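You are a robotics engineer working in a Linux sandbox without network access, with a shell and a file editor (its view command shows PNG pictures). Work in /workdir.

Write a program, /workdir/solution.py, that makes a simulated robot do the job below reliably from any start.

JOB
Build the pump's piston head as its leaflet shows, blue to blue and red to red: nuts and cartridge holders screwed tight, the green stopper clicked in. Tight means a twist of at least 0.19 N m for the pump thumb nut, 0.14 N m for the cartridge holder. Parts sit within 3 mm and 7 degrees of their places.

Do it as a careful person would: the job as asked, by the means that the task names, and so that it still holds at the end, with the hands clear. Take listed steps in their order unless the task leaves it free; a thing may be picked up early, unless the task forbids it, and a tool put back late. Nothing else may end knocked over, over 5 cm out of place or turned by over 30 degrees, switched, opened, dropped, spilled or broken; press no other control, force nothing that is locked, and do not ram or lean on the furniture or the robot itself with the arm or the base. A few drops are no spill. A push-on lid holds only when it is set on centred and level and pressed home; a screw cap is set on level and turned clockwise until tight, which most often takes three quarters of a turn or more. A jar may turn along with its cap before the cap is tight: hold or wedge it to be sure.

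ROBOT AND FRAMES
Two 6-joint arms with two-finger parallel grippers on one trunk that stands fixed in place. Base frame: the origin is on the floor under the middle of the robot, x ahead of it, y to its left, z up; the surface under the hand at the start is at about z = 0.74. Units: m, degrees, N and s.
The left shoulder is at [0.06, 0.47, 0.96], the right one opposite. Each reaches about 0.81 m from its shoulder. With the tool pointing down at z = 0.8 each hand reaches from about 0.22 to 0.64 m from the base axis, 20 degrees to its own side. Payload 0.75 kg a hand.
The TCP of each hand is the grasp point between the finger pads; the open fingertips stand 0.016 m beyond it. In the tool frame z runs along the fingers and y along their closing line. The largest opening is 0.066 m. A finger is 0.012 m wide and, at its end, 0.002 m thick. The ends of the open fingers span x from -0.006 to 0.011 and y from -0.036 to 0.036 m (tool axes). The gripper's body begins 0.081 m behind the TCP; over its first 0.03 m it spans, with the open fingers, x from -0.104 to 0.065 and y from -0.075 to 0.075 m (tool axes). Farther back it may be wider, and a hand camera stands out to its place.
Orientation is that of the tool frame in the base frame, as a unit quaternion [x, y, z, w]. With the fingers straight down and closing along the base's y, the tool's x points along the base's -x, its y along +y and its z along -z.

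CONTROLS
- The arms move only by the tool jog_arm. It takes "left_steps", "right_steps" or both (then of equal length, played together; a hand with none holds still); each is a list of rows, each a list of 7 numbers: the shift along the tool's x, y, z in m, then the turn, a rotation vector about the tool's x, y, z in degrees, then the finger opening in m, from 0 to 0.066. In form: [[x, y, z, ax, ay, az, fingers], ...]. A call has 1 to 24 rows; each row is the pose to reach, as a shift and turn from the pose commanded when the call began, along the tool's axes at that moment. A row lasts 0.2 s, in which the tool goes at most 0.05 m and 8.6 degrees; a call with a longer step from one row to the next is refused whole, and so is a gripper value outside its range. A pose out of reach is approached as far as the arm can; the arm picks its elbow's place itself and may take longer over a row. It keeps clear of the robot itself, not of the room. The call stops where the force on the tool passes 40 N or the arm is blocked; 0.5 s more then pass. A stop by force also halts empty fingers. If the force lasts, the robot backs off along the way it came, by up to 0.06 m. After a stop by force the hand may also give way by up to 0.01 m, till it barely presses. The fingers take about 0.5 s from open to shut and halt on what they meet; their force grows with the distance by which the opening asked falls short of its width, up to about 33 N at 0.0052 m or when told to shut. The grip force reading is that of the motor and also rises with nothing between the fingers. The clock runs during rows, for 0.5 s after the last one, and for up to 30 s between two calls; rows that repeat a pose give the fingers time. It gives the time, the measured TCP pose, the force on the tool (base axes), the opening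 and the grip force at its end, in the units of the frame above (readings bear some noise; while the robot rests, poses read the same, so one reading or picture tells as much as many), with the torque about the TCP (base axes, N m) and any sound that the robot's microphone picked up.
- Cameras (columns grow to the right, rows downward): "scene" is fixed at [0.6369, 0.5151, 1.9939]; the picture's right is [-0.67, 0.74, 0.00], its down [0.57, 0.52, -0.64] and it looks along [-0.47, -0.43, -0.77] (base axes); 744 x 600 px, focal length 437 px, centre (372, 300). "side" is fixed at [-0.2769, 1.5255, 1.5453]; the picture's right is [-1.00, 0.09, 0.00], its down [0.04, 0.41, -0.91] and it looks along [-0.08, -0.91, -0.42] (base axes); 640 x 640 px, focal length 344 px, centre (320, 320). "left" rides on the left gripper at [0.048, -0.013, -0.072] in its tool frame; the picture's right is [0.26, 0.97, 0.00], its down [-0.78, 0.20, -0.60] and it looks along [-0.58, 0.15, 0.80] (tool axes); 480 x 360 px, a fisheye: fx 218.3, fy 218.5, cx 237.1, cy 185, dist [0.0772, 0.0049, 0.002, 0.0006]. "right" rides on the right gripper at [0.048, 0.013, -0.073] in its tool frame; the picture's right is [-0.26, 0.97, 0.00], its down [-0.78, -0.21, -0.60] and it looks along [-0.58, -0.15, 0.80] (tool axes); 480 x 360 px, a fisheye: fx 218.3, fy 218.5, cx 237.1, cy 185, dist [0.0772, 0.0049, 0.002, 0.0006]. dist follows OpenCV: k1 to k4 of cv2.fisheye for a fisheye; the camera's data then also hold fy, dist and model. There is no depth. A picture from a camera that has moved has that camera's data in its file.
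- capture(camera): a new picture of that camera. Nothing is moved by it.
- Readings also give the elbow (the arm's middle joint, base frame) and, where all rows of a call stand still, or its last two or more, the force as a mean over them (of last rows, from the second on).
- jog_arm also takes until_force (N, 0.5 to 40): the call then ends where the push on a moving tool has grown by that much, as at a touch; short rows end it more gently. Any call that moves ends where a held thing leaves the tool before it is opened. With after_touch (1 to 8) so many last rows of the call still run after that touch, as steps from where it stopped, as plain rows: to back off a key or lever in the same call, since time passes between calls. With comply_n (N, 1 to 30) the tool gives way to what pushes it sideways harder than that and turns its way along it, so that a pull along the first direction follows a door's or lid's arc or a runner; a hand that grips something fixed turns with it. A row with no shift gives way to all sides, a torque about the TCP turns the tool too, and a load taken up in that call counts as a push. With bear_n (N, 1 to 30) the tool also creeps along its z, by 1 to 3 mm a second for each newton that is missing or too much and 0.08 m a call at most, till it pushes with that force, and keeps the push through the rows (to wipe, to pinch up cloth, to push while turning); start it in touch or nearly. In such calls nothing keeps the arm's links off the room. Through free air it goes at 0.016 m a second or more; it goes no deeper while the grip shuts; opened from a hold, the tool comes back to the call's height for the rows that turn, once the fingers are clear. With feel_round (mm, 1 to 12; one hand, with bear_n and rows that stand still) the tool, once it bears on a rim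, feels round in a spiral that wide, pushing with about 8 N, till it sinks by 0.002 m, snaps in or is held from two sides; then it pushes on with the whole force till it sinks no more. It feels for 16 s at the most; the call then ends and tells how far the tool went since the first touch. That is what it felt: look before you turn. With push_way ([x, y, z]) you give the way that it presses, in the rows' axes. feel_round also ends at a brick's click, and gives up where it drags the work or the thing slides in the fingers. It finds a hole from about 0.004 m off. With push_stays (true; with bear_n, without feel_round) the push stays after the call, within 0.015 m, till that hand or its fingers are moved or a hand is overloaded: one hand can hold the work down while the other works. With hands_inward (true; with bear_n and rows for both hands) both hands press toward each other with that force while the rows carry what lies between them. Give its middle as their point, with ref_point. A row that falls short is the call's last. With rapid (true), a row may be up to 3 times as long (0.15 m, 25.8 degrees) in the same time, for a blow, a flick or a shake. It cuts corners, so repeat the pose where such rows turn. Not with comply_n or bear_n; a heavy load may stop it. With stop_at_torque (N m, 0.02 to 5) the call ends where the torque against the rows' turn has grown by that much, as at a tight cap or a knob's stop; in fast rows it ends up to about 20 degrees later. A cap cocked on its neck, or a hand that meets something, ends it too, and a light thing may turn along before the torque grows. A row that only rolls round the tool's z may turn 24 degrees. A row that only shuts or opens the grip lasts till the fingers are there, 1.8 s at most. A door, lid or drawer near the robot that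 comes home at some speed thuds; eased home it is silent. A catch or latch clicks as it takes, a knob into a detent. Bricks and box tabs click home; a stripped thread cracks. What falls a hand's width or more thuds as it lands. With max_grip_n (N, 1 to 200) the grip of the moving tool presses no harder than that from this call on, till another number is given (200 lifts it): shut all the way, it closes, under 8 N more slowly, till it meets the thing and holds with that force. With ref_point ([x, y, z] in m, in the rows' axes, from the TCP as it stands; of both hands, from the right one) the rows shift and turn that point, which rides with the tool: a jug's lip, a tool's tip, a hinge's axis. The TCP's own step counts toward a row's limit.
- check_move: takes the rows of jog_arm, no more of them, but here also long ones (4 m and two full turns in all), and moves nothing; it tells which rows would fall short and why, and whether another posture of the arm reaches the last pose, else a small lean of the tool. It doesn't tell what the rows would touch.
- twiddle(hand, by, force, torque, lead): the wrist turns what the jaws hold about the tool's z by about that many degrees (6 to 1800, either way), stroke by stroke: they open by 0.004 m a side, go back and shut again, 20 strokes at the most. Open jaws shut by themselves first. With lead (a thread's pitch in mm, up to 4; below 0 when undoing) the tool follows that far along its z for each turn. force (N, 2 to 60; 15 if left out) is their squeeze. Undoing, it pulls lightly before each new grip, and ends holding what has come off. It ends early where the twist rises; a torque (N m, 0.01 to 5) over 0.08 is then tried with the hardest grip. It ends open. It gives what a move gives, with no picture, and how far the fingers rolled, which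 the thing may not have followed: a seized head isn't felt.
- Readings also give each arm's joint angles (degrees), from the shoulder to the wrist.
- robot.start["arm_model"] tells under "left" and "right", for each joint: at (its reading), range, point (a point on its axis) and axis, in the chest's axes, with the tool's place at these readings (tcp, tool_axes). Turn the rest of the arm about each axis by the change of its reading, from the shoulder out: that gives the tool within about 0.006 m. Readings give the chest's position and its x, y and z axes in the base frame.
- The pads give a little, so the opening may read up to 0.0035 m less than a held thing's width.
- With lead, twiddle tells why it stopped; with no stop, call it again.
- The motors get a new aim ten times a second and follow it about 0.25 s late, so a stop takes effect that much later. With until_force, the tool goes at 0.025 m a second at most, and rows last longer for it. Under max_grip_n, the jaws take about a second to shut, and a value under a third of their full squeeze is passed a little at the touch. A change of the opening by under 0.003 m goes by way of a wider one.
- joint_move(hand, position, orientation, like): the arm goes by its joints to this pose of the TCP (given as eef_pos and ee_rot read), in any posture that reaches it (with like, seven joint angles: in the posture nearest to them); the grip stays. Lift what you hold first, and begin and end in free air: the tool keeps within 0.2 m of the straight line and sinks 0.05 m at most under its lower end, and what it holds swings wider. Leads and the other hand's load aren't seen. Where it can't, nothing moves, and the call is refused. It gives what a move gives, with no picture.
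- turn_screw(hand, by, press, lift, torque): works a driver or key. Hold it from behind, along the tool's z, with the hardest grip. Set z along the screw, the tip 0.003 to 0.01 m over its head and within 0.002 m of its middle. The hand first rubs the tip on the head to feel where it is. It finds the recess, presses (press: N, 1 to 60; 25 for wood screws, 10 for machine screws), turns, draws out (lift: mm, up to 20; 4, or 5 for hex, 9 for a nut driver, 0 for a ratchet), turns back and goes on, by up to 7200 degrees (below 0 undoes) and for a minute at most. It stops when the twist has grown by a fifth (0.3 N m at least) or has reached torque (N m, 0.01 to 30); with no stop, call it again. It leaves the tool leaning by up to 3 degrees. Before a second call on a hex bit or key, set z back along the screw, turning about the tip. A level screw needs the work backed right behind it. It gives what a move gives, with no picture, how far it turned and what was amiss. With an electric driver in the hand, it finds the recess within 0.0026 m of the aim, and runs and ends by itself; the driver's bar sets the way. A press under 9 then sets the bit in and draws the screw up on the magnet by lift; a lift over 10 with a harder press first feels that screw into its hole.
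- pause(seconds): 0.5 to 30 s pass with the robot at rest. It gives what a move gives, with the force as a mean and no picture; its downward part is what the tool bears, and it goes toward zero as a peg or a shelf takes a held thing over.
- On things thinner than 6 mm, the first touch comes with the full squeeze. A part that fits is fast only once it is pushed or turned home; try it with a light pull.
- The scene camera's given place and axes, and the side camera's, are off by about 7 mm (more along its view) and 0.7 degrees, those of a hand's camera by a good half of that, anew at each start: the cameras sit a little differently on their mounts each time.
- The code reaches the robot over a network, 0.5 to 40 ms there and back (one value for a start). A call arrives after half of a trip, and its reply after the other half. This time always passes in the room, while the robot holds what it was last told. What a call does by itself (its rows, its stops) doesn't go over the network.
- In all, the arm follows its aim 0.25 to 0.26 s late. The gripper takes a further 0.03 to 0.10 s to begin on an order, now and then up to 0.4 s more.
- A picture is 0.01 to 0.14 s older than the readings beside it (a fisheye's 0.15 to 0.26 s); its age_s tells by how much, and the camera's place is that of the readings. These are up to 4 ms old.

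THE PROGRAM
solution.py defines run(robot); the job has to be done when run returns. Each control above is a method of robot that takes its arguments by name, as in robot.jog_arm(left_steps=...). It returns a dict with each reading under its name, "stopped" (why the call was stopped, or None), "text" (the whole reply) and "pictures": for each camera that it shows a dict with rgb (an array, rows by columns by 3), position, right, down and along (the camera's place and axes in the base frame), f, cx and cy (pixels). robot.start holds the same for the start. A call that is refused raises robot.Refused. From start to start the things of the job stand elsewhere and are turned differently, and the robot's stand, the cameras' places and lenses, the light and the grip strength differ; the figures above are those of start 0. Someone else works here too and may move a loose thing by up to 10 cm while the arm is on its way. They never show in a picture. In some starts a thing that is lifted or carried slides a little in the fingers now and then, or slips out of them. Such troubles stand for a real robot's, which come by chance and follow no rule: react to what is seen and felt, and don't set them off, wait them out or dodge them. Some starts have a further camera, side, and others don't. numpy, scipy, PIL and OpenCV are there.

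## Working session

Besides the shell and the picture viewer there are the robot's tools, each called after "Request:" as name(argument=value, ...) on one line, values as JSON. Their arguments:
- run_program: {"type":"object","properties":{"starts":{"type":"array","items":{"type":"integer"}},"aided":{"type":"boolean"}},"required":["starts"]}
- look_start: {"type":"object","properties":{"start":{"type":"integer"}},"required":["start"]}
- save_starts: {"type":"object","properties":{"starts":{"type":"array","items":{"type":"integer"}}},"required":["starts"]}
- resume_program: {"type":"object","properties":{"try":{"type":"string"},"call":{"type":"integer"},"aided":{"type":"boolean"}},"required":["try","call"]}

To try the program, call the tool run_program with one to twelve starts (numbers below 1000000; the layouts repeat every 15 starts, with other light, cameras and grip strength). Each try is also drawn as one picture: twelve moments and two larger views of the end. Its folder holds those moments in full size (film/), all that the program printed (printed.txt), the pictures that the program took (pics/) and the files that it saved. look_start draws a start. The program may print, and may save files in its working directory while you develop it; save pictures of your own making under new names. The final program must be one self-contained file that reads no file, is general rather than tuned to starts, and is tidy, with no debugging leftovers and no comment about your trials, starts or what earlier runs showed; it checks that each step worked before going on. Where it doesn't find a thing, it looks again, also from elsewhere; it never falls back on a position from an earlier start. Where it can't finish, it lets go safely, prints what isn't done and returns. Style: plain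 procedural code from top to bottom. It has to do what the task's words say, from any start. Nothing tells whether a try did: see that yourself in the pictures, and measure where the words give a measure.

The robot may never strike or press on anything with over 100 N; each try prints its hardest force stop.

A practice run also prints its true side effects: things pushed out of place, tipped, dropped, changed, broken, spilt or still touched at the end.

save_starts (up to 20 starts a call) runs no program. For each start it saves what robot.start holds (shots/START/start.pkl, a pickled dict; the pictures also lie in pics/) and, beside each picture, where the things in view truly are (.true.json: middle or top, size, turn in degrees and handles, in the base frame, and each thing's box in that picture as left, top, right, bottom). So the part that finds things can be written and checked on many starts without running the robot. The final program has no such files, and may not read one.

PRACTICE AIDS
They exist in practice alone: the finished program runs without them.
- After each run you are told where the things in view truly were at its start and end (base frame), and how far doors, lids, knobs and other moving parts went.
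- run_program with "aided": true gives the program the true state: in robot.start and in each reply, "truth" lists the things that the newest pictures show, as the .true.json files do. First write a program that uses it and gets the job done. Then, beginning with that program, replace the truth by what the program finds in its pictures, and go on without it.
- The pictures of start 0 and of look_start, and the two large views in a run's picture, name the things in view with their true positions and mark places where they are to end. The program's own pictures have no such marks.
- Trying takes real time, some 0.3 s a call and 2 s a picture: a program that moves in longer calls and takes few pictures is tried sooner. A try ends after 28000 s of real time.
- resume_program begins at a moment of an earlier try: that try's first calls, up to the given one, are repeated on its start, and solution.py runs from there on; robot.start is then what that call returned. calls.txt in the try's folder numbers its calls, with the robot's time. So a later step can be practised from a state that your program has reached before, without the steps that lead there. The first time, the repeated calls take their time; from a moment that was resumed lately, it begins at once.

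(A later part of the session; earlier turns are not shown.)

Request:
run_program(starts=[166,167,168,169,170,171,173,174,176,177,178,179])

```text
start 166: the program ran to its end; ended at 1231 s after 625 calls; force stops 0; side effects: none; picture: runs/030_start166/film.png
truly, at the start (base frame, m): pump piston middle [0.44, 0.3, 0.78], turned -90.0 degrees; guide bush middle [0.358, 0.211, 0.752], turned -160.0 degrees; wash seal middle [0.487, 0.312, 0.75], turned 11.0 degrees; piston seal middle [0.359, 0.139, 0.75], turned 139.0 degrees; pump piston middle [0.44, 0.25, 0.78], turned -90.0 degrees; guide bush middle [0.59, -0.086, 0.752], turned -100.0 degrees; wash seal middle [0.478, 0.199, 0.75], turned 52.0 degrees; piston seal middle [0.368, 0.081, 0.75], turned 46.0 degrees; wash housing middle [0.552, 0.261, 0.761], turned 81.0 degrees; pump head middle [0.54, -0.225, 0.767], turned -90.0 degrees; inlet check cartridge middle [0.462, -0.141, 0.762], turned 63.0 degrees; outlet check cartridge middle [0.322, 0.054, 0.762], turned 21.0 degrees; pump thumb nut middle [0.559, 0.149, 0.754], turned 70.0 degrees; cartridge holder middle [0.273, -0.117, 0.759], turned -117.0 degrees; pump thumb nut middle [0.281, 0.141, 0.748], turned -137.0 degrees; cartridge holder middle [0.406, -0.237, 0.765], turned -13.0 degrees
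truly, at the end (base frame, m): pump piston middle [0.506, -0.025, 0.808], turned -57.0 degrees; pump piston middle [0.506, 0.025, 0.808], turned -124.0 degrees; wash housing middle [0.505, 0.001, 0.811], turned 90.0 degrees; pump head middle [0.506, 0.0, 0.847], turned -90.0 degrees; pump thumb nut middle [0.506, 0.063, 0.868], turned 37.0 degrees; cartridge holder middle [0.506, -0.025, 0.879], turned 169.0 degrees; pump thumb nut middle [0.506, -0.063, 0.868], turned -34.0 degrees; cartridge holder middle [0.506, 0.025, 0.879], turned 82.0 degrees; purge stopper middle [0.506, 0.0, 0.882], turned -34.0 degrees
Looking again, as a move was stopped in row 2 (left hand): the held thing left the tool; the commanded pose is now the measured one.
The piston head is built.

start 167: the program ran to its end; ended at 1256 s after 613 calls; force stops 0; side effects: none; picture: runs/030_start167/film.png
truly, at the start (base frame, m): pump piston middle [0.49, 0.4, 0.78], turned -90.0 degrees; guide bush middle [0.401, 0.378, 0.752], turned 53.0 degrees; wash seal middle [0.331, 0.289, 0.744], turned 12.0 degrees; piston seal middle [0.308, 0.008, 0.744], turned 41.0 degrees; pump piston middle [0.49, 0.35, 0.78], turned -90.0 degrees; guide bush middle [0.313, 0.24, 0.746], turned -9.0 degrees; wash seal middle [0.639, 0.346, 0.75], turned -137.0 degrees; piston seal middle [0.313, 0.364, 0.744], turned 170.0 degrees; wash housing middle [0.577, 0.336, 0.761], turned 89.0 degrees; pump head middle [0.582, -0.172, 0.767], turned -137.0 degrees; inlet check cartridge middle [0.499, -0.298, 0.756], turned -47.0 degrees; outlet check cartridge middle [0.474, -0.226, 0.762], turned -146.0 degrees; pump thumb nut middle [0.403, 0.314, 0.754], turned 125.0 degrees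; cartridge holder middle [0.409, -0.124, 0.765], turned -15.0 degrees; pump thumb nut middle [0.36, -0.008, 0.754], turned 169.0 degrees; cartridge holder middle [0.416, 0.054, 0.765], turned 149.0 degrees
truly, at the end (base frame, m): wash housing middle [0.556, 0.1, 0.811], turned 90.0 degrees; pump head middle [0.556, 0.099, 0.847], turned -90.0 degrees; inlet check cartridge middle [0.556, 0.125, 0.866], turned -2.0 degrees; outlet check cartridge middle [0.555, 0.075, 0.866], turned -101.0 degrees; pump thumb nut middle [0.555, 0.036, 0.868], turned 153.0 degrees; cartridge holder middle [0.556, 0.074, 0.879], turned -25.0 degrees; pump thumb nut middle [0.556, 0.162, 0.868], turned 143.0 degrees; cartridge holder middle [0.556, 0.124, 0.879], turned 168.0 degrees; purge stopper middle [0.556, 0.099, 0.882], turned 109.0 degrees
The piston head is built.

start 168: the program ran to its end; ended at 478 s after 325 calls; force stops 9, the hardest at 40 N; side effects: ph head is still touched; picture: runs/030_start168/film.png
truly, at the start (base frame, m): pump piston middle [0.49, 0.35, 0.78], turned -90.0 degrees; guide bush middle [0.425, 0.178, 0.752], turned -14.0 degrees; wash seal middle [0.307, 0.148, 0.744], turned -7.0 degrees; piston seal middle [0.43, 0.276, 0.75], turned -153.0 degrees; pump piston middle [0.49, 0.3, 0.78], turned -90.0 degrees; guide bush middle [0.381, -0.137, 0.752], turned -91.0 degrees; wash seal middle [0.391, 0.46, 0.744], turned -13.0 degrees; piston seal middle [0.412, 0.119, 0.75], turned 165.0 degrees; wash housing middle [0.528, 0.474, 0.755], turned 5.0 degrees; pump head middle [0.589, -0.144, 0.767], turned -105.0 degrees; inlet check cartridge middle [0.397, -0.204, 0.762], turned -146.0 degrees; outlet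 check cartridge middle [0.447, 0.097, 0.762], turned 126.0 degrees; pump thumb nut middle [0.31, 0.201, 0.748], turned -10.0 degrees; cartridge holder middle [0.444, -0.106, 0.765], turned 149.0 degrees; pump thumb nut middle [0.617, 0.205, 0.754], turned 95.0 degrees; cartridge holder middle [0.445, -0.377, 0.759], turned 144.0 degrees
truly, at the end (base frame, m): pump piston middle [0.553, 0.027, 0.808], turned -76.0 degrees; pump piston middle [0.553, 0.077, 0.808], turned -101.0 degrees; piston seal middle [0.553, 0.077, 0.83], turned 169.0 degrees; wash housing middle [0.553, 0.053, 0.811], turned -89.0 degrees; pump head middle [0.532, 0.058, 0.887], turned -109.0 degrees; inlet check cartridge middle [0.396, -0.203, 0.762], turned -146.0 degrees; outlet check cartridge middle [0.446, 0.098, 0.762], turned 126.0 degrees; pump thumb nut middle [0.31, 0.201, 0.748], turned -10.0 degrees; cartridge holder middle [0.443, -0.105, 0.765], turned 149.0 degrees; pump thumb nut middle [0.616, 0.206, 0.754], turned 95.0 degrees; cartridge holder middle [0.445, -0.377, 0.759], turned 144.0 degrees; purge stopper middle [0.459, -0.202, 0.776], turned 37.0 degrees; pump drive block middle [0.553, 0.052, 0.809], turned -90.0 degrees; pump kit tray middle [0.504, 0.051, 0.752], turned -90.0 degrees; piston head leaflet middle [0.819, 0.046, 0.873], turned -95.0 degrees
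Looking again, as a move was stopped in row 1 (right hand): the held thing left the tool; the commanded pose is now the measured one.
Looking again, as the left arm does not follow.
Looking again, as a move was stopped in row 11 (left hand): the force on the tool passed its limit at 40 N (the readings are from after the stop); the commanded pose is now the measured one.
Looking again, as a move was stopped in row 21 (left hand): the force on the tool passed its limit at 40 N (the readings are from after the stop); the commanded pose is now the measured one.
Looking again, as a move was stopped in row 21 (left hand): the force on the tool passed its limit at 40 N (the readings are from after the stop); the commanded pose is now the measured one.
Looking again, as a move was stopped in row 23 (left hand): the force on the tool passed its limit at 40 N (the readings are from after the stop); the commanded pose is now the measured one.
Looking again, as a move was stopped in row 24 (left hand): the force on the tool passed its limit at 40 N (the readings are from after the stop); the commanded pose is now the measured one.
Gave up, as a move was stopped in row 23 (left hand): the force on the tool passed its limit at 40 N (the readings are from after the stop); the commanded pose is now the measured one. Not done: pump head, thumb nut, thumb nut, inlet cartridge, outlet cartridge, cartridge holder, cartridge holder, stopper.
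The hands are not clear yet, as a move was stopped in row 3 (left hand): the force on the tool passed its limit at 40 N (the readings are from after the stop); the commanded pose is now the measured one.
The hands are not clear yet, as a move was stopped in row 23 (left hand): the force on the tool passed its limit at 40 N (the readings are from after the stop); the commanded pose is now the measured one.
The hands are not clear yet, as a move was stopped in row 20 (left hand): the force on the tool passed its limit at 40 N (the readings are from after the stop); the commanded pose is now the measured one.

start 169: the program ran to its end; ended at 1198 s after 581 calls; force stops 0; side effects: none; picture: runs/030_start169/film.png
truly, at the start (base frame, m): pump piston middle [0.44, 0.3, 0.78], turned -90.0 degrees; guide bush middle [0.326, 0.002, 0.752], turned 173.0 degrees; wash seal middle [0.388, 0.331, 0.75], turned -169.0 degrees; piston seal middle [0.43, 0.137, 0.75], turned 106.0 degrees; pump piston middle [0.44, 0.25, 0.78], turned -90.0 degrees; guide bush middle [0.267, 0.152, 0.746], turned 170.0 degrees; wash seal middle [0.317, 0.088, 0.75], turned 130.0 degrees; piston seal middle [0.399, 0.383, 0.744], turned -60.0 degrees; wash housing middle [0.575, 0.19, 0.761], turned 85.0 degrees; pump head middle [0.54, -0.225, 0.767], turned -90.0 degrees; inlet check cartridge middle [0.358, 0.048, 0.762], turned 104.0 degrees; outlet check cartridge middle [0.417, -0.019, 0.762], turned -177.0 degrees; pump thumb nut middle [0.266, -0.024, 0.748], turned -27.0 degrees; cartridge holder middle [0.262, 0.072, 0.759], turned -10.0 degrees; pump thumb nut middle [0.595, 0.066, 0.754], turned 68.0 degrees; cartridge holder middle [0.342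, -0.328, 0.765], turned 76.0 degrees
truly, at the end (base frame, m): guide bush middle [0.505, 0.024, 0.806], turned 119.0 degrees; pump piston middle [0.505, 0.024, 0.808], turned -117.0 degrees; wash housing middle [0.504, -0.001, 0.811], turned 90.0 degrees; pump head middle [0.505, -0.001, 0.847], turned -90.0 degrees; inlet check cartridge middle [0.505, 0.024, 0.866], turned 124.0 degrees; outlet check cartridge middle [0.505, -0.026, 0.866], turned -172.0 degrees; pump thumb nut middle [0.505, 0.062, 0.868], turned 18.0 degrees; cartridge holder middle [0.505, 0.024, 0.879], turned 40.0 degrees; pump thumb nut middle [0.505, -0.064, 0.868], turned 61.0 degrees; cartridge holder middle [0.505, -0.026, 0.879], turned -4.0 degrees; purge stopper middle [0.505, -0.001, 0.882], turned 119.0 degrees
The piston head is built.

start 170: the program ran to its end; ended at 1338 s after 595 calls; force stops 0; side effects: none; picture: runs/030_start170/film.png
truly, at the start (base frame, m): pump piston middle [0.49, 0.3, 0.78], turned -90.0 degrees; guide bush middle [0.401, 0.128, 0.752], turned 27.0 degrees; wash seal middle [0.426, 0.329, 0.75], turned -80.0 degrees; piston seal middle [0.37, 0.325, 0.75], turned -46.0 degrees; pump piston middle [0.49, 0.25, 0.78], turned -90.0 degrees; guide bush middle [0.323, 0.152, 0.746], turned -3.0 degrees; wash seal middle [0.454, 0.084, 0.75], turned 56.0 degrees; piston seal middle [0.532, 0.26, 0.75], turned 66.0 degrees; wash housing middle [0.59, 0.225, 0.761], turned -90.0 degrees; pump head middle [0.59, -0.225, 0.767], turned -90.0 degrees; inlet check cartridge middle [0.444, 0.011, 0.762], turned 16.0 degrees; outlet check cartridge middle [0.445, -0.094, 0.762], turned 117.0 degrees; pump thumb nut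 middle [0.328, -0.024, 0.748], turned -82.0 degrees; cartridge holder middle [0.393, -0.053, 0.765], turned -122.0 degrees; pump thumb nut middle [0.437, -0.294, 0.754], turned 42.0 degrees; cartridge holder middle [0.39, -0.103, 0.765], turned -29.0 degrees
truly, at the end (base frame, m): wash housing middle [0.556, -0.001, 0.811], turned -90.0 degrees; pump head middle [0.556, 0.0, 0.847], turned -90.0 degrees; outlet check cartridge middle [0.556, -0.025, 0.866], turned 157.0 degrees; pump thumb nut middle [0.556, 0.062, 0.868], turned -138.0 degrees; cartridge holder middle [0.556, 0.025, 0.879], turned -121.0 degrees; pump thumb nut middle [0.556, -0.064, 0.868], turned -43.0 degrees; cartridge holder middle [0.556, -0.025, 0.879], turned -93.0 degrees; purge stopper middle [0.556, 0.0, 0.882], turned -38.0 degrees
The piston head is built.

start 171: the program ran to its end; ended at 1470 s after 737 calls; force stops 0; side effects: none; picture: runs/030_start171/film.png
truly, at the start (base frame, m): pump piston middle [0.54, 0.2, 0.78], turned -90.0 degrees; guide bush middle [0.415, 0.04, 0.752], turned 42.0 degrees; wash seal middle [0.546, 0.101, 0.75], turned 148.0 degrees; piston seal middle [0.455, -0.015, 0.75], turned -102.0 degrees; pump piston middle [0.54, 0.15, 0.78], turned -90.0 degrees; guide bush middle [0.521, 0.327, 0.746], turned 159.0 degrees; wash seal middle [0.524, 0.046, 0.75], turned 115.0 degrees; piston seal middle [0.512, -0.102, 0.75], turned -150.0 degrees; wash housing middle [0.64, 0.125, 0.761], turned -90.0 degrees; pump head middle [0.631, -0.31, 0.767], turned -47.0 degrees; inlet check cartridge middle [0.357, -0.036, 0.756], turned 102.0 degrees; outlet check cartridge middle [0.444, -0.183, 0.762], turned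 -25.0 degrees; pump thumb nut middle [0.429, -0.276, 0.754], turned 153.0 degrees; cartridge holder middle [0.747, -0.365, 0.759], turned 155.0 degrees; pump thumb nut middle [0.413, -0.132, 0.754], turned -113.0 degrees; cartridge holder middle [0.492, -0.301, 0.765], turned 59.0 degrees
truly, at the end (base frame, m): pump piston middle [0.607, -0.074, 0.808], turned -126.0 degrees; piston seal middle [0.607, -0.124, 0.83], turned -143.0 degrees; pump piston middle [0.607, -0.124, 0.808], turned -147.0 degrees; guide bush middle [0.607, -0.124, 0.806], turned 100.0 degrees; piston seal middle [0.607, -0.073, 0.83], turned -123.0 degrees; wash housing middle [0.607, -0.099, 0.811], turned -90.0 degrees; pump head middle [0.607, -0.099, 0.847], turned -90.0 degrees; inlet check cartridge middle [0.608, -0.074, 0.866], turned 119.0 degrees; pump thumb nut middle [0.607, -0.036, 0.868], turned -140.0 degrees; cartridge holder middle [0.607, -0.074, 0.879], turned -173.0 degrees; pump thumb nut middle [0.607, -0.162, 0.868], turned -135.0 degrees; cartridge holder middle [0.607, -0.124, 0.879], turned 94.0 degrees; purge stopper middle [0.607, -0.099, 0.882], turned 0.0 degrees
Looking again, as the guide bush is not where it was expected.
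The piston head is built.

start 173: the program ran to its end; ended at 1134 s after 540 calls; force stops 0; side effects: none; picture: runs/030_start173/film.png
truly, at the start (base frame, m): pump piston middle [0.44, 0.3, 0.78], turned -90.0 degrees; guide bush middle [0.38, -0.032, 0.752], turned -140.0 degrees; wash seal middle [0.279, 0.075, 0.744], turned 157.0 degrees; piston seal middle [0.317, 0.035, 0.75], turned -170.0 degrees; pump piston middle [0.44, 0.25, 0.78], turned -90.0 degrees; guide bush middle [0.47, -0.132, 0.752], turned -113.0 degrees; wash seal middle [0.351, 0.389, 0.744], turned -62.0 degrees; wash housing middle [0.551, 0.248, 0.761], turned -104.0 degrees; pump head middle [0.54, -0.225, 0.767], turned -90.0 degrees; inlet check cartridge middle [0.47, -0.264, 0.762], turned 96.0 degrees; outlet check cartridge middle [0.491, -0.297, 0.762], turned -70.0 degrees; pump thumb nut middle [0.327, -0.081, 0.754], turned 1.0 degrees; cartridge holder middle [0.415, -0.108, 0.765], turned -52.0 degrees; pump thumb nut middle [0.318, -0.262, 0.754], turned 140.0 degrees; cartridge holder middle [0.28, -0.166, 0.759], turned -157.0 degrees; purge stopper middle [0.441, -0.232, 0.764], turned -3.0 degrees
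truly, at the end (base frame, m): wash housing middle [0.505, -0.001, 0.811], turned -90.0 degrees; pump head middle [0.505, -0.002, 0.847], turned -90.0 degrees; outlet check cartridge middle [0.505, -0.027, 0.866], turned -60.0 degrees; pump thumb nut middle [0.505, 0.061, 0.868], turned -13.0 degrees; cartridge holder middle [0.505, 0.023, 0.879], turned -37.0 degrees; pump thumb nut middle [0.505, -0.065, 0.868], turned 153.0 degrees; cartridge holder middle [0.505, -0.027, 0.879], turned 142.0 degrees; purge stopper middle [0.505, -0.002, 0.882], turned -102.0 degrees
The piston head is built.

start 174: the program ran to its end; ended at 1075 s after 526 calls; force stops 0; side effects: none; picture: runs/030_start174/film.png
truly, at the start (base frame, m): pump piston middle [0.44, 0.25, 0.78], turned -90.0 degrees; guide bush middle [0.324, -0.042, 0.752], turned -18.0 degrees; wash seal middle [0.505, 0.221, 0.75], turned 79.0 degrees; piston seal middle [0.349, 0.164, 0.75], turned 83.0 degrees; pump piston middle [0.44, 0.2, 0.78], turned -90.0 degrees; guide bush middle [0.418, -0.171, 0.752], turned 93.0 degrees; wash seal middle [0.31, 0.275, 0.75], turned 117.0 degrees; piston seal middle [0.425, -0.027, 0.75], turned 105.0 degrees; wash housing middle [0.521, 0.101, 0.761], turned -1.0 degrees; pump head middle [0.54, -0.275, 0.767], turned -90.0 degrees; inlet check cartridge middle [0.264, -0.103, 0.756], turned -6.0 degrees; outlet check cartridge middle [0.463, -0.17, 0.762], turned -179.0 degrees; pump thumb nut middle [0.327, -0.257, 0.754], turned -18.0 degrees; cartridge holder middle [0.376, -0.094, 0.765], turned -73.0 degrees; pump thumb nut middle [0.375, -0.372, 0.754], turned 165.0 degrees; cartridge holder middle [0.404, -0.215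, 0.765], turned -70.0 degrees
truly, at the end (base frame, m): pump piston middle [0.506, -0.074, 0.808], turned 170.0 degrees; pump piston middle [0.506, -0.024, 0.808], turned -150.0 degrees; wash housing middle [0.506, -0.05, 0.811], turned -90.0 degrees; pump head middle [0.506, -0.049, 0.847], turned -90.0 degrees; outlet check cartridge middle [0.506, -0.074, 0.866], turned -145.0 degrees; pump thumb nut middle [0.506, 0.014, 0.868], turned -132.0 degrees; cartridge holder middle [0.506, -0.024, 0.879], turned -98.0 degrees; pump thumb nut middle [0.506, -0.112, 0.868], turned 111.0 degrees; cartridge holder middle [0.506, -0.074, 0.879], turned -50.0 degrees; purge stopper middle [0.506, -0.049, 0.882], turned 170.0 degrees
The piston head is built.

start 176: the program ran to its end; ended at 1037 s after 809 calls; force stops 2, the hardest at 40 N; side effects: none; picture: runs/030_start176/film.png
truly, at the start (base frame, m): pump piston middle [0.44, 0.4, 0.78], turned -90.0 degrees; guide bush middle [0.338, 0.084, 0.752], turned -89.0 degrees; wash seal middle [0.404, 0.292, 0.75], turned -79.0 degrees; piston seal middle [0.276, 0.227, 0.744], turned -8.0 degrees; pump piston middle [0.44, 0.35, 0.78], turned -90.0 degrees; guide bush middle [0.383, 0.429, 0.752], turned -151.0 degrees; wash seal middle [0.353, 0.522, 0.744], turned 174.0 degrees; piston seal middle [0.413, 0.206, 0.75], turned -95.0 degrees; wash housing middle [0.54, 0.325, 0.761], turned -90.0 degrees; pump head middle [0.578, -0.114, 0.767], turned 94.0 degrees; inlet check cartridge middle [0.348, -0.033, 0.762], turned -169.0 degrees; outlet check cartridge middle [0.342, -0.115, 0.762], turned 81.0 degrees; pump thumb nut middle [0.395, -0.213, 0.754], turned -85.0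 degrees; cartridge holder middle [0.511, -0.121, 0.765], turned 36.0 degrees; pump thumb nut middle [0.322, 0.175, 0.754], turned -1.0 degrees; cartridge holder middle [0.269, 0.137, 0.759], turned 68.0 degrees
truly, at the end (base frame, m): pump piston middle [0.505, 0.075, 0.808], turned -132.0 degrees; guide bush middle [0.505, 0.125, 0.806], turned -90.0 degrees; wash seal middle [0.505, 0.125, 0.816], turned -113.0 degrees; piston seal middle [0.276, 0.227, 0.744], turned -8.0 degrees; pump piston middle [0.505, 0.125, 0.808], turned -146.0 degrees; guide bush middle [0.505, 0.075, 0.806], turned -124.0 degrees; wash seal middle [0.505, 0.075, 0.816], turned -167.0 degrees; piston seal middle [0.413, 0.206, 0.75], turned -95.0 degrees; wash housing middle [0.471, 0.109, 0.868], turned 58.0 degrees; pump head middle [0.578, -0.114, 0.767], turned 94.0 degrees; pump thumb nut middle [0.395, -0.213, 0.754], turned -85.0 degrees; cartridge holder middle [0.511, -0.121, 0.765], turned 36.0 degrees; pump thumb nut middle [0.322, 0.175, 0.754], turned -1.0 degrees; cartridge holder middle [0.269, 0.137, 0.759], turned 68.0 degrees; purge stopper middle [0.313, -0.08, 0.776], turned -54.0 degrees
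Looking again, as the wash housing sits awkwardly in the fingers.
Looking again, as the wash housing sits awkwardly in the fingers.
Looking again, as the wash housing sits awkwardly in the fingers.
Looking again, as a move was stopped in row 4 (left hand): the force on the tool passed its limit at 40 N (the readings are from after the stop); the commanded pose is now the measured one.
Looking again, as a move was stopped in row 12 (left hand): the force on the tool passed its limit at 40 N (the readings are from after the stop); the commanded pose is now the measured one.
Looking again, as a move was stopped in row 12 (left hand): the held thing left the tool; the commanded pose is now the measured one.
Looking again, as no loose wash housing is to be seen.
Gave up, as no loose wash housing is to be seen. Not done: wash housing, piston seal, piston seal, pump head, thumb nut, thumb nut, inlet cartridge, outlet cartridge, cartridge holder, cartridge holder, stopper.

start 177: the program ran to its end; ended at 1209 s after 599 calls; force stops 0; side effects: none; picture: runs/030_start177/film.png
truly, at the start (base frame, m): pump piston middle [0.44, 0.3, 0.78], turned -90.0 degrees; guide bush middle [0.267, 0.168, 0.746], turned 165.0 degrees; wash seal middle [0.596, 0.155, 0.75], turned -65.0 degrees; piston seal middle [0.428, 0.125, 0.75], turned 179.0 degrees; pump piston middle [0.44, 0.25, 0.78], turned -90.0 degrees; guide bush middle [0.261, 0.283, 0.746], turned -21.0 degrees; wash seal middle [0.263, 0.04, 0.744], turned -81.0 degrees; piston seal middle [0.314, 0.232, 0.75], turned 75.0 degrees; wash housing middle [0.524, 0.194, 0.761], turned 75.0 degrees; pump head middle [0.54, -0.225, 0.767], turned -90.0 degrees; inlet check cartridge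 middle [0.271, -0.149, 0.756], turned 174.0 degrees; outlet check cartridge middle [0.47, -0.288, 0.762], turned 138.0 degrees; pump thumb nut middle [0.317, -0.011, 0.754], turned 123.0 degrees; cartridge holder middle [0.335, -0.11, 0.765], turned 2.0 degrees; pump thumb nut middle [0.329, 0.173, 0.754], turned -98.0 degrees; cartridge holder middle [0.359, -0.327, 0.765], turned -99.0 degrees
truly, at the end (base frame, m): wash housing middle [0.505, 0.0, 0.811], turned 90.0 degrees; pump head middle [0.505, 0.0, 0.847], turned -90.0 degrees; outlet check cartridge middle [0.506, -0.025, 0.866], turned -162.0 degrees; pump thumb nut middle [0.505, 0.063, 0.868], turned 57.0 degrees; cartridge holder middle [0.505, 0.025, 0.879], turned 17.0 degrees; pump thumb nut middle [0.505, -0.063, 0.868], turned -177.0 degrees; cartridge holder middle [0.505, -0.025, 0.879], turned -4.0 degrees; purge stopper middle [0.505, 0.0, 0.882], turned -25.0 degrees
Looking again, as the guide bush is not where it was expected.
The piston head is built.

start 178: the program ran to its end; ended at 1250 s after 604 calls; force stops 0; side effects: none; picture: runs/030_start178/film.png
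truly, at the start (base frame, m): pump piston middle [0.49, 0.25, 0.78], turned -90.0 degrees; guide bush middle [0.387, 0.021, 0.752], turned -151.0 degrees; wash seal middle [0.375, 0.252, 0.75], turned 36.0 degrees; piston seal middle [0.563, 0.282, 0.75], turned -62.0 degrees; pump piston middle [0.49, 0.2, 0.78], turned -90.0 degrees; guide bush middle [0.449, 0.104, 0.752], turned -59.0 degrees; wash seal middle [0.521, 0.359, 0.744], turned -104.0 degrees; piston seal middle [0.361, 0.1, 0.75], turned 71.0 degrees; wash housing middle [0.59, 0.175, 0.761], turned -90.0 degrees; pump head middle [0.59, -0.275, 0.767], turned -90.0 degrees; inlet check cartridge middle [0.418, -0.285, 0.762], turned 104.0 degrees; outlet check cartridge middle [0.43, -0.325, 0.762], turned 106.0 degrees; pump thumb nut middle [0.325, -0.194, 0.748], turned 4.0 degrees; cartridge holder middle [0.378, -0.308, 0.765], turned -76.0 degrees; pump thumb nut middle [0.647, -0.201, 0.754], turned 179.0 degrees; cartridge holder middle [0.37, -0.242, 0.765], turned -114.0 degrees
truly, at the end (base frame, m): pump piston middle [0.555, -0.074, 0.808], turned 172.0 degrees; guide bush middle [0.556, -0.024, 0.806], turned 151.0 degrees; wash seal middle [0.555, -0.074, 0.816], turned 133.0 degrees; piston seal middle [0.555, -0.074, 0.83], turned -24.0 degrees; pump piston middle [0.555, -0.025, 0.808], turned -156.0 degrees; guide bush middle [0.555, -0.074, 0.806], turned -125.0 degrees; wash seal middle [0.555, -0.024, 0.816], turned -78.0 degrees; piston seal middle [0.555, -0.025, 0.83], turned 92.0 degrees; wash housing middle [0.556, -0.05, 0.811], turned 90.0 degrees; pump head middle [0.555, -0.05, 0.847], turned -90.0 degrees; inlet check cartridge middle [0.555, -0.025, 0.866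], turned -146.0 degrees; outlet check cartridge middle [0.555, -0.075, 0.866], turned 167.0 degrees; pump thumb nut middle [0.555, -0.113, 0.868], turned 5.0 degrees; cartridge holder middle [0.555, -0.075, 0.879], turned 4.0 degrees; pump thumb nut middle [0.555, 0.013, 0.868], turned 157.0 degrees; cartridge holder middle [0.555, -0.025, 0.879], turned -23.0 degrees
The piston head is built.

start 179: the program ran to its end; ended at 1305 s after 617 calls; force stops 0; side effects: none; picture: runs/030_start179/film.png
truly, at the start (base frame, m): pump piston middle [0.49, 0.35, 0.78], turned -90.0 degrees; guide bush middle [0.412, 0.447, 0.746], turned 44.0 degrees; wash seal middle [0.442, 0.275, 0.75], turned 141.0 degrees; piston seal middle [0.454, 0.047, 0.75], turned -119.0 degrees; pump piston middle [0.49, 0.3, 0.78], turned -90.0 degrees; guide bush middle [0.362, 0.223, 0.752], turned -153.0 degrees; wash seal middle [0.642, 0.237, 0.75], turned -172.0 degrees; piston seal middle [0.466, -0.07, 0.75], turned 2.0 degrees; wash housing middle [0.59, 0.275, 0.761], turned -90.0 degrees; pump head middle [0.58, -0.146, 0.767], turned 52.0 degrees; inlet check cartridge middle [0.388, -0.091, 0.762], turned 176.0 degrees; outlet check cartridge middle [0.606, -0.282, 0.762], turned -72.0 degrees; pump thumb nut middle [0.401, 0.178, 0.754], turned -173.0 degrees; cartridge holder middle [0.441, -0.262, 0.765], turned 147.0 degrees; pump thumb nut middle [0.333, -0.028, 0.75], turned -120.0 degrees; cartridge holder middle [0.33, -0.08, 0.759], turned 50.0 degrees
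truly, at the end (base frame, m): pump piston middle [0.555, 0.024, 0.808], turned -162.0 degrees; guide bush middle [0.555, 0.074, 0.806], turned -97.0 degrees; pump piston middle [0.555, 0.074, 0.808], turned -102.0 degrees; wash housing middle [0.555, 0.049, 0.811], turned -90.0 degrees; pump head middle [0.555, 0.05, 0.847], turned -90.0 degrees; pump thumb nut middle [0.555, 0.112, 0.868], turned 164.0 degrees; cartridge holder middle [0.555, 0.025, 0.879], turned 72.0 degrees; pump thumb nut middle [0.555, -0.014, 0.868], turned -50.0 degrees; cartridge holder middle [0.555, 0.075, 0.879], turned 55.0 degrees; purge stopper middle [0.555, 0.05, 0.882], turned 52.0 degrees
The piston head is built.
```

```bash
cd /workdir; grep -A70 "FIT pump head" runs/030_start168/log.txt | cut -c1-260 | head -90
```

```text
 301.6 FIT pump head 0.00
 301.6 TAKE pump head right cost 11.93 direct False from [  33.93 -193.88   -0.13   -0.16    0.11] lean 30 cant 0 q [ 24.  55.  61.  31.  49. -69.] to [-156.  -46.]
 313.8   see v41 cam 0.74/233 fits 0.74/0.55 0.74/0.55 moved [ 0.08 -0.47 -0.28  0.21  0.06 -0.1 ]
 315.5    glide [-0.91 -0.31 -1.2  -0.12  0.25  0.  ] F [0.7 0.5 3.1] w 66.0
 316.8    gripped 21 N [-0.35 -0.27  0.11  0.01  0.08 -0.08] F [-6.8 -3.8  6.3] w 49.6
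 319.8    TEXT 235 jog_arm stopped in row 1 (right hand): the held thing left the tool; the commanded pose is now the measured one
 320.6    guess [  35.9  -191.8    64.52    8.08   27.79] F [-3.1 -1.4  0.9] w 0.0
 320.6 PRINT Looking again, as a move was stopped in row 1 (right hand): the held thing left the tool; the commanded pose is now the measured one.
 367.2 DRIVE [0. 0. 0. 0. 0. 0.]
 367.2   GUIDE pump head 6 0.39 0.24 [-0.16  0.   79.72 -0.07 -0.  ]
 367.2 STOCK missing [] pump head 0.81 [  35 -196    0    0    0]; stopper 0.65 [ -95 -252    0    0    0]; inlet cartridge 0.60 [-158 -253   -1    0    0]; outlet cartridge 0.66 [-108   47    0    0    0]; thumb nut 0.79 [-244  150   -6    0    0]; thumb nut 
 367.2 TAKE pump head right cost 14.89 direct False from [  34.95 -195.61   -0.27   -0.16    0.1 ] lean 30 cant 0 q [ 24.  55.  61.  31.  48. -68.] to [-156.  -46.]
 380.9   see v42 cam 0.74/230 fits 0.75/0.45 0.75/0.45 moved [-0.05 -0.38 -0.17  0.21  0.06 -0.06]
 382.6    glide [-1.26 -0.84 -0.36 -0.22  0.11  0.23] F [-12.2  -6.4   3.7] w 66.0
 383.5    steer [ 1.24  0.12  0.78  0.04 -0.57  0.11] F [-0.5 -1.   3.3] w 66.0
 384.8    gripped 21 N [ 1.11  0.28  0.6   0.29 -0.49  0.23] F [-0.7 -0.9  3.2] w 49.6
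 394.3   hold v43 cam 0.67/192 fits 0.64/0.47 0.66/0.47 0.66/0.47 moved [-0.08  0.33  0.05  0.54  0.18  0.17] camjump [-0.52 -0.67  0.14] at [-157.36  -43.7    21.54   -0.05   -0.75]
 396.0    glide [ 0.12 -0.29  0.62 -0.12 -0.52  0.41] F [-6.9 -7.7  0.6] w 49.6
 396.0   hold v44 cam 0.67/169 fits 0.65/0.48 0.66/0.47 0.65/0.48 moved [-0.03 -0.01  0.01  0.01  0.02  0.01] camjump [ 0.19  0.1  -0.42] at [-155.52  -46.24    6.22   -0.61    0.13]
 397.0    steer [ 1.42  0.42  1.81  0.01 -0.69  0.07] F [-3.4 -2.9 -0.5] w 49.6
 398.0    steer [ 0.71  0.11  0.99 -0.05 -0.48  0.05] F [-3.1 -3.1 -1. ] w 49.6
 398.9    steer [ 0.6   0.01  0.67 -0.08 -0.44  0.05] F [-2.7 -2.7  0.1] w 49.6
 399.8    press [-156.47  -46.15    0.61   -0.04    0.12] F [-2.8 -5.5  1.2] w 49.6
 403.0   see v45 cam 0.71/300 fits 0.79/0.74 0.79/0.74 moved [-0.36  0.01  0.43  0.12  0.09 -0.05]
 403.0 TAKE pump head left cost 3.89 direct True from [-156.36  -45.99    0.43    0.09   -0.12] lean 40 cant 0 q [-45.  44.  88. -59.  32.  93.] to [0. 0.]
 412.0   see v46 cam 0.73/233 fits 0.74/0.73 0.74/0.73 moved [-0.4   0.69 -0.03 -0.13  0.05 -0.07]
 413.7    glide [ 2.67 -1.3   2.42 -0.23  0.21  0.47] F [ 1.4 -2.2  2.9] w 66.0
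 414.6    steer [-0.29  1.22 -1.33  0.64  0.78 -0.06] F [-6.5  5.7  2.2] w 66.0
 415.9    gripped 21 N [-0.02  1.07 -1.21  0.48  0.88 -0.01] F [-5.6  3.8  4. ] w 49.6
 420.6   hold v47 cam 0.98/50 fits 0.53/0.32 0.54/0.33 0.54/0.32 moved [ 0.22 -0.11  0.09 -0.47 -0.19  0.2 ] camjump [-0.12  0.2  -0.08] at [  3.28   2.49 146.92  -0.52  -0.06]
 422.3    glide [ 2.42 -0.81  2.2  -0.31 -0.22 -0.05] F [ 2.9 -1.  -1. ] w 49.6
 422.3   hold v48 cam 0.98/48 fits 0.54/0.33 0.55/0.33 0.54/0.33 moved [ 0.11  0.14  0.04 -0.01 -0.08  0.07] camjump [ 0.01  0.33 -0.1 ] at [  2.61  -0.44 135.13  -0.33   0.29]
 423.4    steer [ 0.29 -0.22  0.68 -0.02  0.76 -0.13] F [-17.2   8.4  -4.4] w 49.6
 424.3    press [  1.52  -0.18 125.83   1.07  -0.25] F [-19.   10.9  -2.8] w 49.6
 425.2    press [  1.23  -0.26 125.95   1.63  -0.24] F [-3.5  2.4 -0.8] w 49.6
 426.1    press [  1.08   0.43 124.97   2.28  -0.39] F [-17.8  10.5  -2.3] w 49.6
 427.1    press [  1.12   0.59 124.76   3.03  -0.34] F [-18.8  10.1  -2.2] w 49.6
 428.1    press [  1.05   0.52 124.38   3.88  -0.21] F [-18.4  11.4  -0.4] w 49.6
 429.0    press [  0.98   0.41 124.14   4.77   0.04] F [-16.5  10.5   0.4] w 49.6
 435.1 PRINT Looking again, as the left arm does not follow.
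 435.1    TEXT 316 jog_arm stops so far: 1, the hardest at 40 N
 435.1    TEXT 316 jog_arm stopped in row 11 (left hand): the force on the tool passed its limit at 40 N (the readings are from after the stop); the commanded pose is now the measured one
 437.7    guess [  0.66  -0.7  127.88  -3.61 -35.02] F [10.4 -6.8 -0.4] w 49.6
 437.7 PRINT Looking again, as a move was stopped in row 11 (left hand): the force on the tool passed its limit at 40 N (the readings are from after the stop); the commanded pose is now the measured one.
 437.7    TEXT 317 jog_arm stops so far: 2, the hardest at 40 N
 437.7    TEXT 317 jog_arm stopped in row 21 (left hand): the force on the tool passed its limit at 40 N (the readings are from after the stop); the commanded pose is now the measured one
 442.3    guess [  0.04   0.76 129.61  -3.53 -34.52] F [ 7.2 -5.1 -0.8] w 50.0
 442.3 PRINT Looking again, as a move was stopped in row 21 (left hand): the force on the tool passed its limit at 40 N (the readings are from after the stop); the commanded pose is now the measured one.
 442.3    TEXT 318 jog_arm stops so far: 3, the hardest at 40 N
 442.3    TEXT 318 jog_arm stopped in row 21 (left hand): the force on the tool passed its limit at 40 N (the readings are from after the stop); the commanded pose is now the measured one
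 446.9    guess [ -0.16   1.4  131.23  -3.43 -34.06] F [11.4 -6.8 -0.5] w 50.0
 446.9 PRINT Looking again, as a move was stopped in row 21 (left hand): the force on the tool passed its limit at 40 N (the readings are from after the stop); the commanded pose is now the measured one.
 446.9    TEXT 319 jog_arm stops so far: 4, the hardest at 40 N
 446.9    TEXT 319 jog_arm stopped in row 23 (left hand): the force on the tool passed its limit at 40 N (the readings are from after the stop); the commanded pose is now the measured one
 451.8    guess [ -1.23   2.27 133.28  -3.47 -33.63] F [13.4 -8.8  0.3] w 50.0
 451.8 PRINT Looking again, as a move was stopped in row 23 (left hand): the force on the tool passed its limit at 40 N (the readings are from after the stop); the commanded pose is now the measured one.
 451.8    TEXT 320 jog_arm stops so far: 5, the hardest at 40 N
 451.8    TEXT 320 jog_arm stopped in row 24 (left hand): the force on the tool passed its limit at 40 N (the readings are from after the stop); the commanded pose is now the measured one
 457.0    guess [ -1.72   3.55 136.22  -3.43 -33.22] F [14.9 -9.1 -2.9] w 50.3
 457.0 PRINT Looking again, as a move was stopped in row 24 (left hand): the force on the tool passed its limit at 40 N (the readings are from after the stop); the commanded pose is now the measured one.
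 457.0    TEXT 321 jog_arm stops so far: 6, the hardest at 40 N
 457.0    TEXT 321 jog_arm stopped in row 23 (left hand): the force on the tool passed its limit at 40 N (the readings are from after the stop); the commanded pose is now the measured one
 462.0    guess [ -4.26   5.17 139.31  -3.73 -32.43] F [11.5 -7.2 -5.3] w 50.7
 462.0 PRINT Gave up, as a move was stopped in row 23 (left hand): the force on the tool passed its limit at 40 N (the readings are from after the stop); the commanded pose is now the measured one. Not done: pump head, thumb nut, thumb nut, inlet cartridge, ou
 462.0    TEXT 322 jog_arm stops so far: 6, the hardest at 40 N
 467.3    TEXT 323 jog_arm stops so far: 7, the hardest at 40 N
 467.3    TEXT 323 jog_arm stopped in row 3 (left hand): the force on the tool passed its limit at 40 N (the readings are from after the stop); the commanded pose is now the measured one
 468.4    guess [-14.53   8.2  141.34  -5.81 -30.8 ] F [-15.4   7.4  -6.6] w 51.7
 468.4 PRINT The hands are not clear yet, as a move was stopped in row 3 (left hand): the force on the tool passed its limit at 40 N (the readings are from after the stop); the commanded pose is now the measured one.
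 468.4    TEXT 324 jog_arm stops so far: 8, the hardest at 40 N
 468.4    TEXT 324 jog_arm stopped in row 23 (left hand): the force on the tool passed its limit at 40 N (the readings are from after the stop); the commanded pose is now the measured one
```

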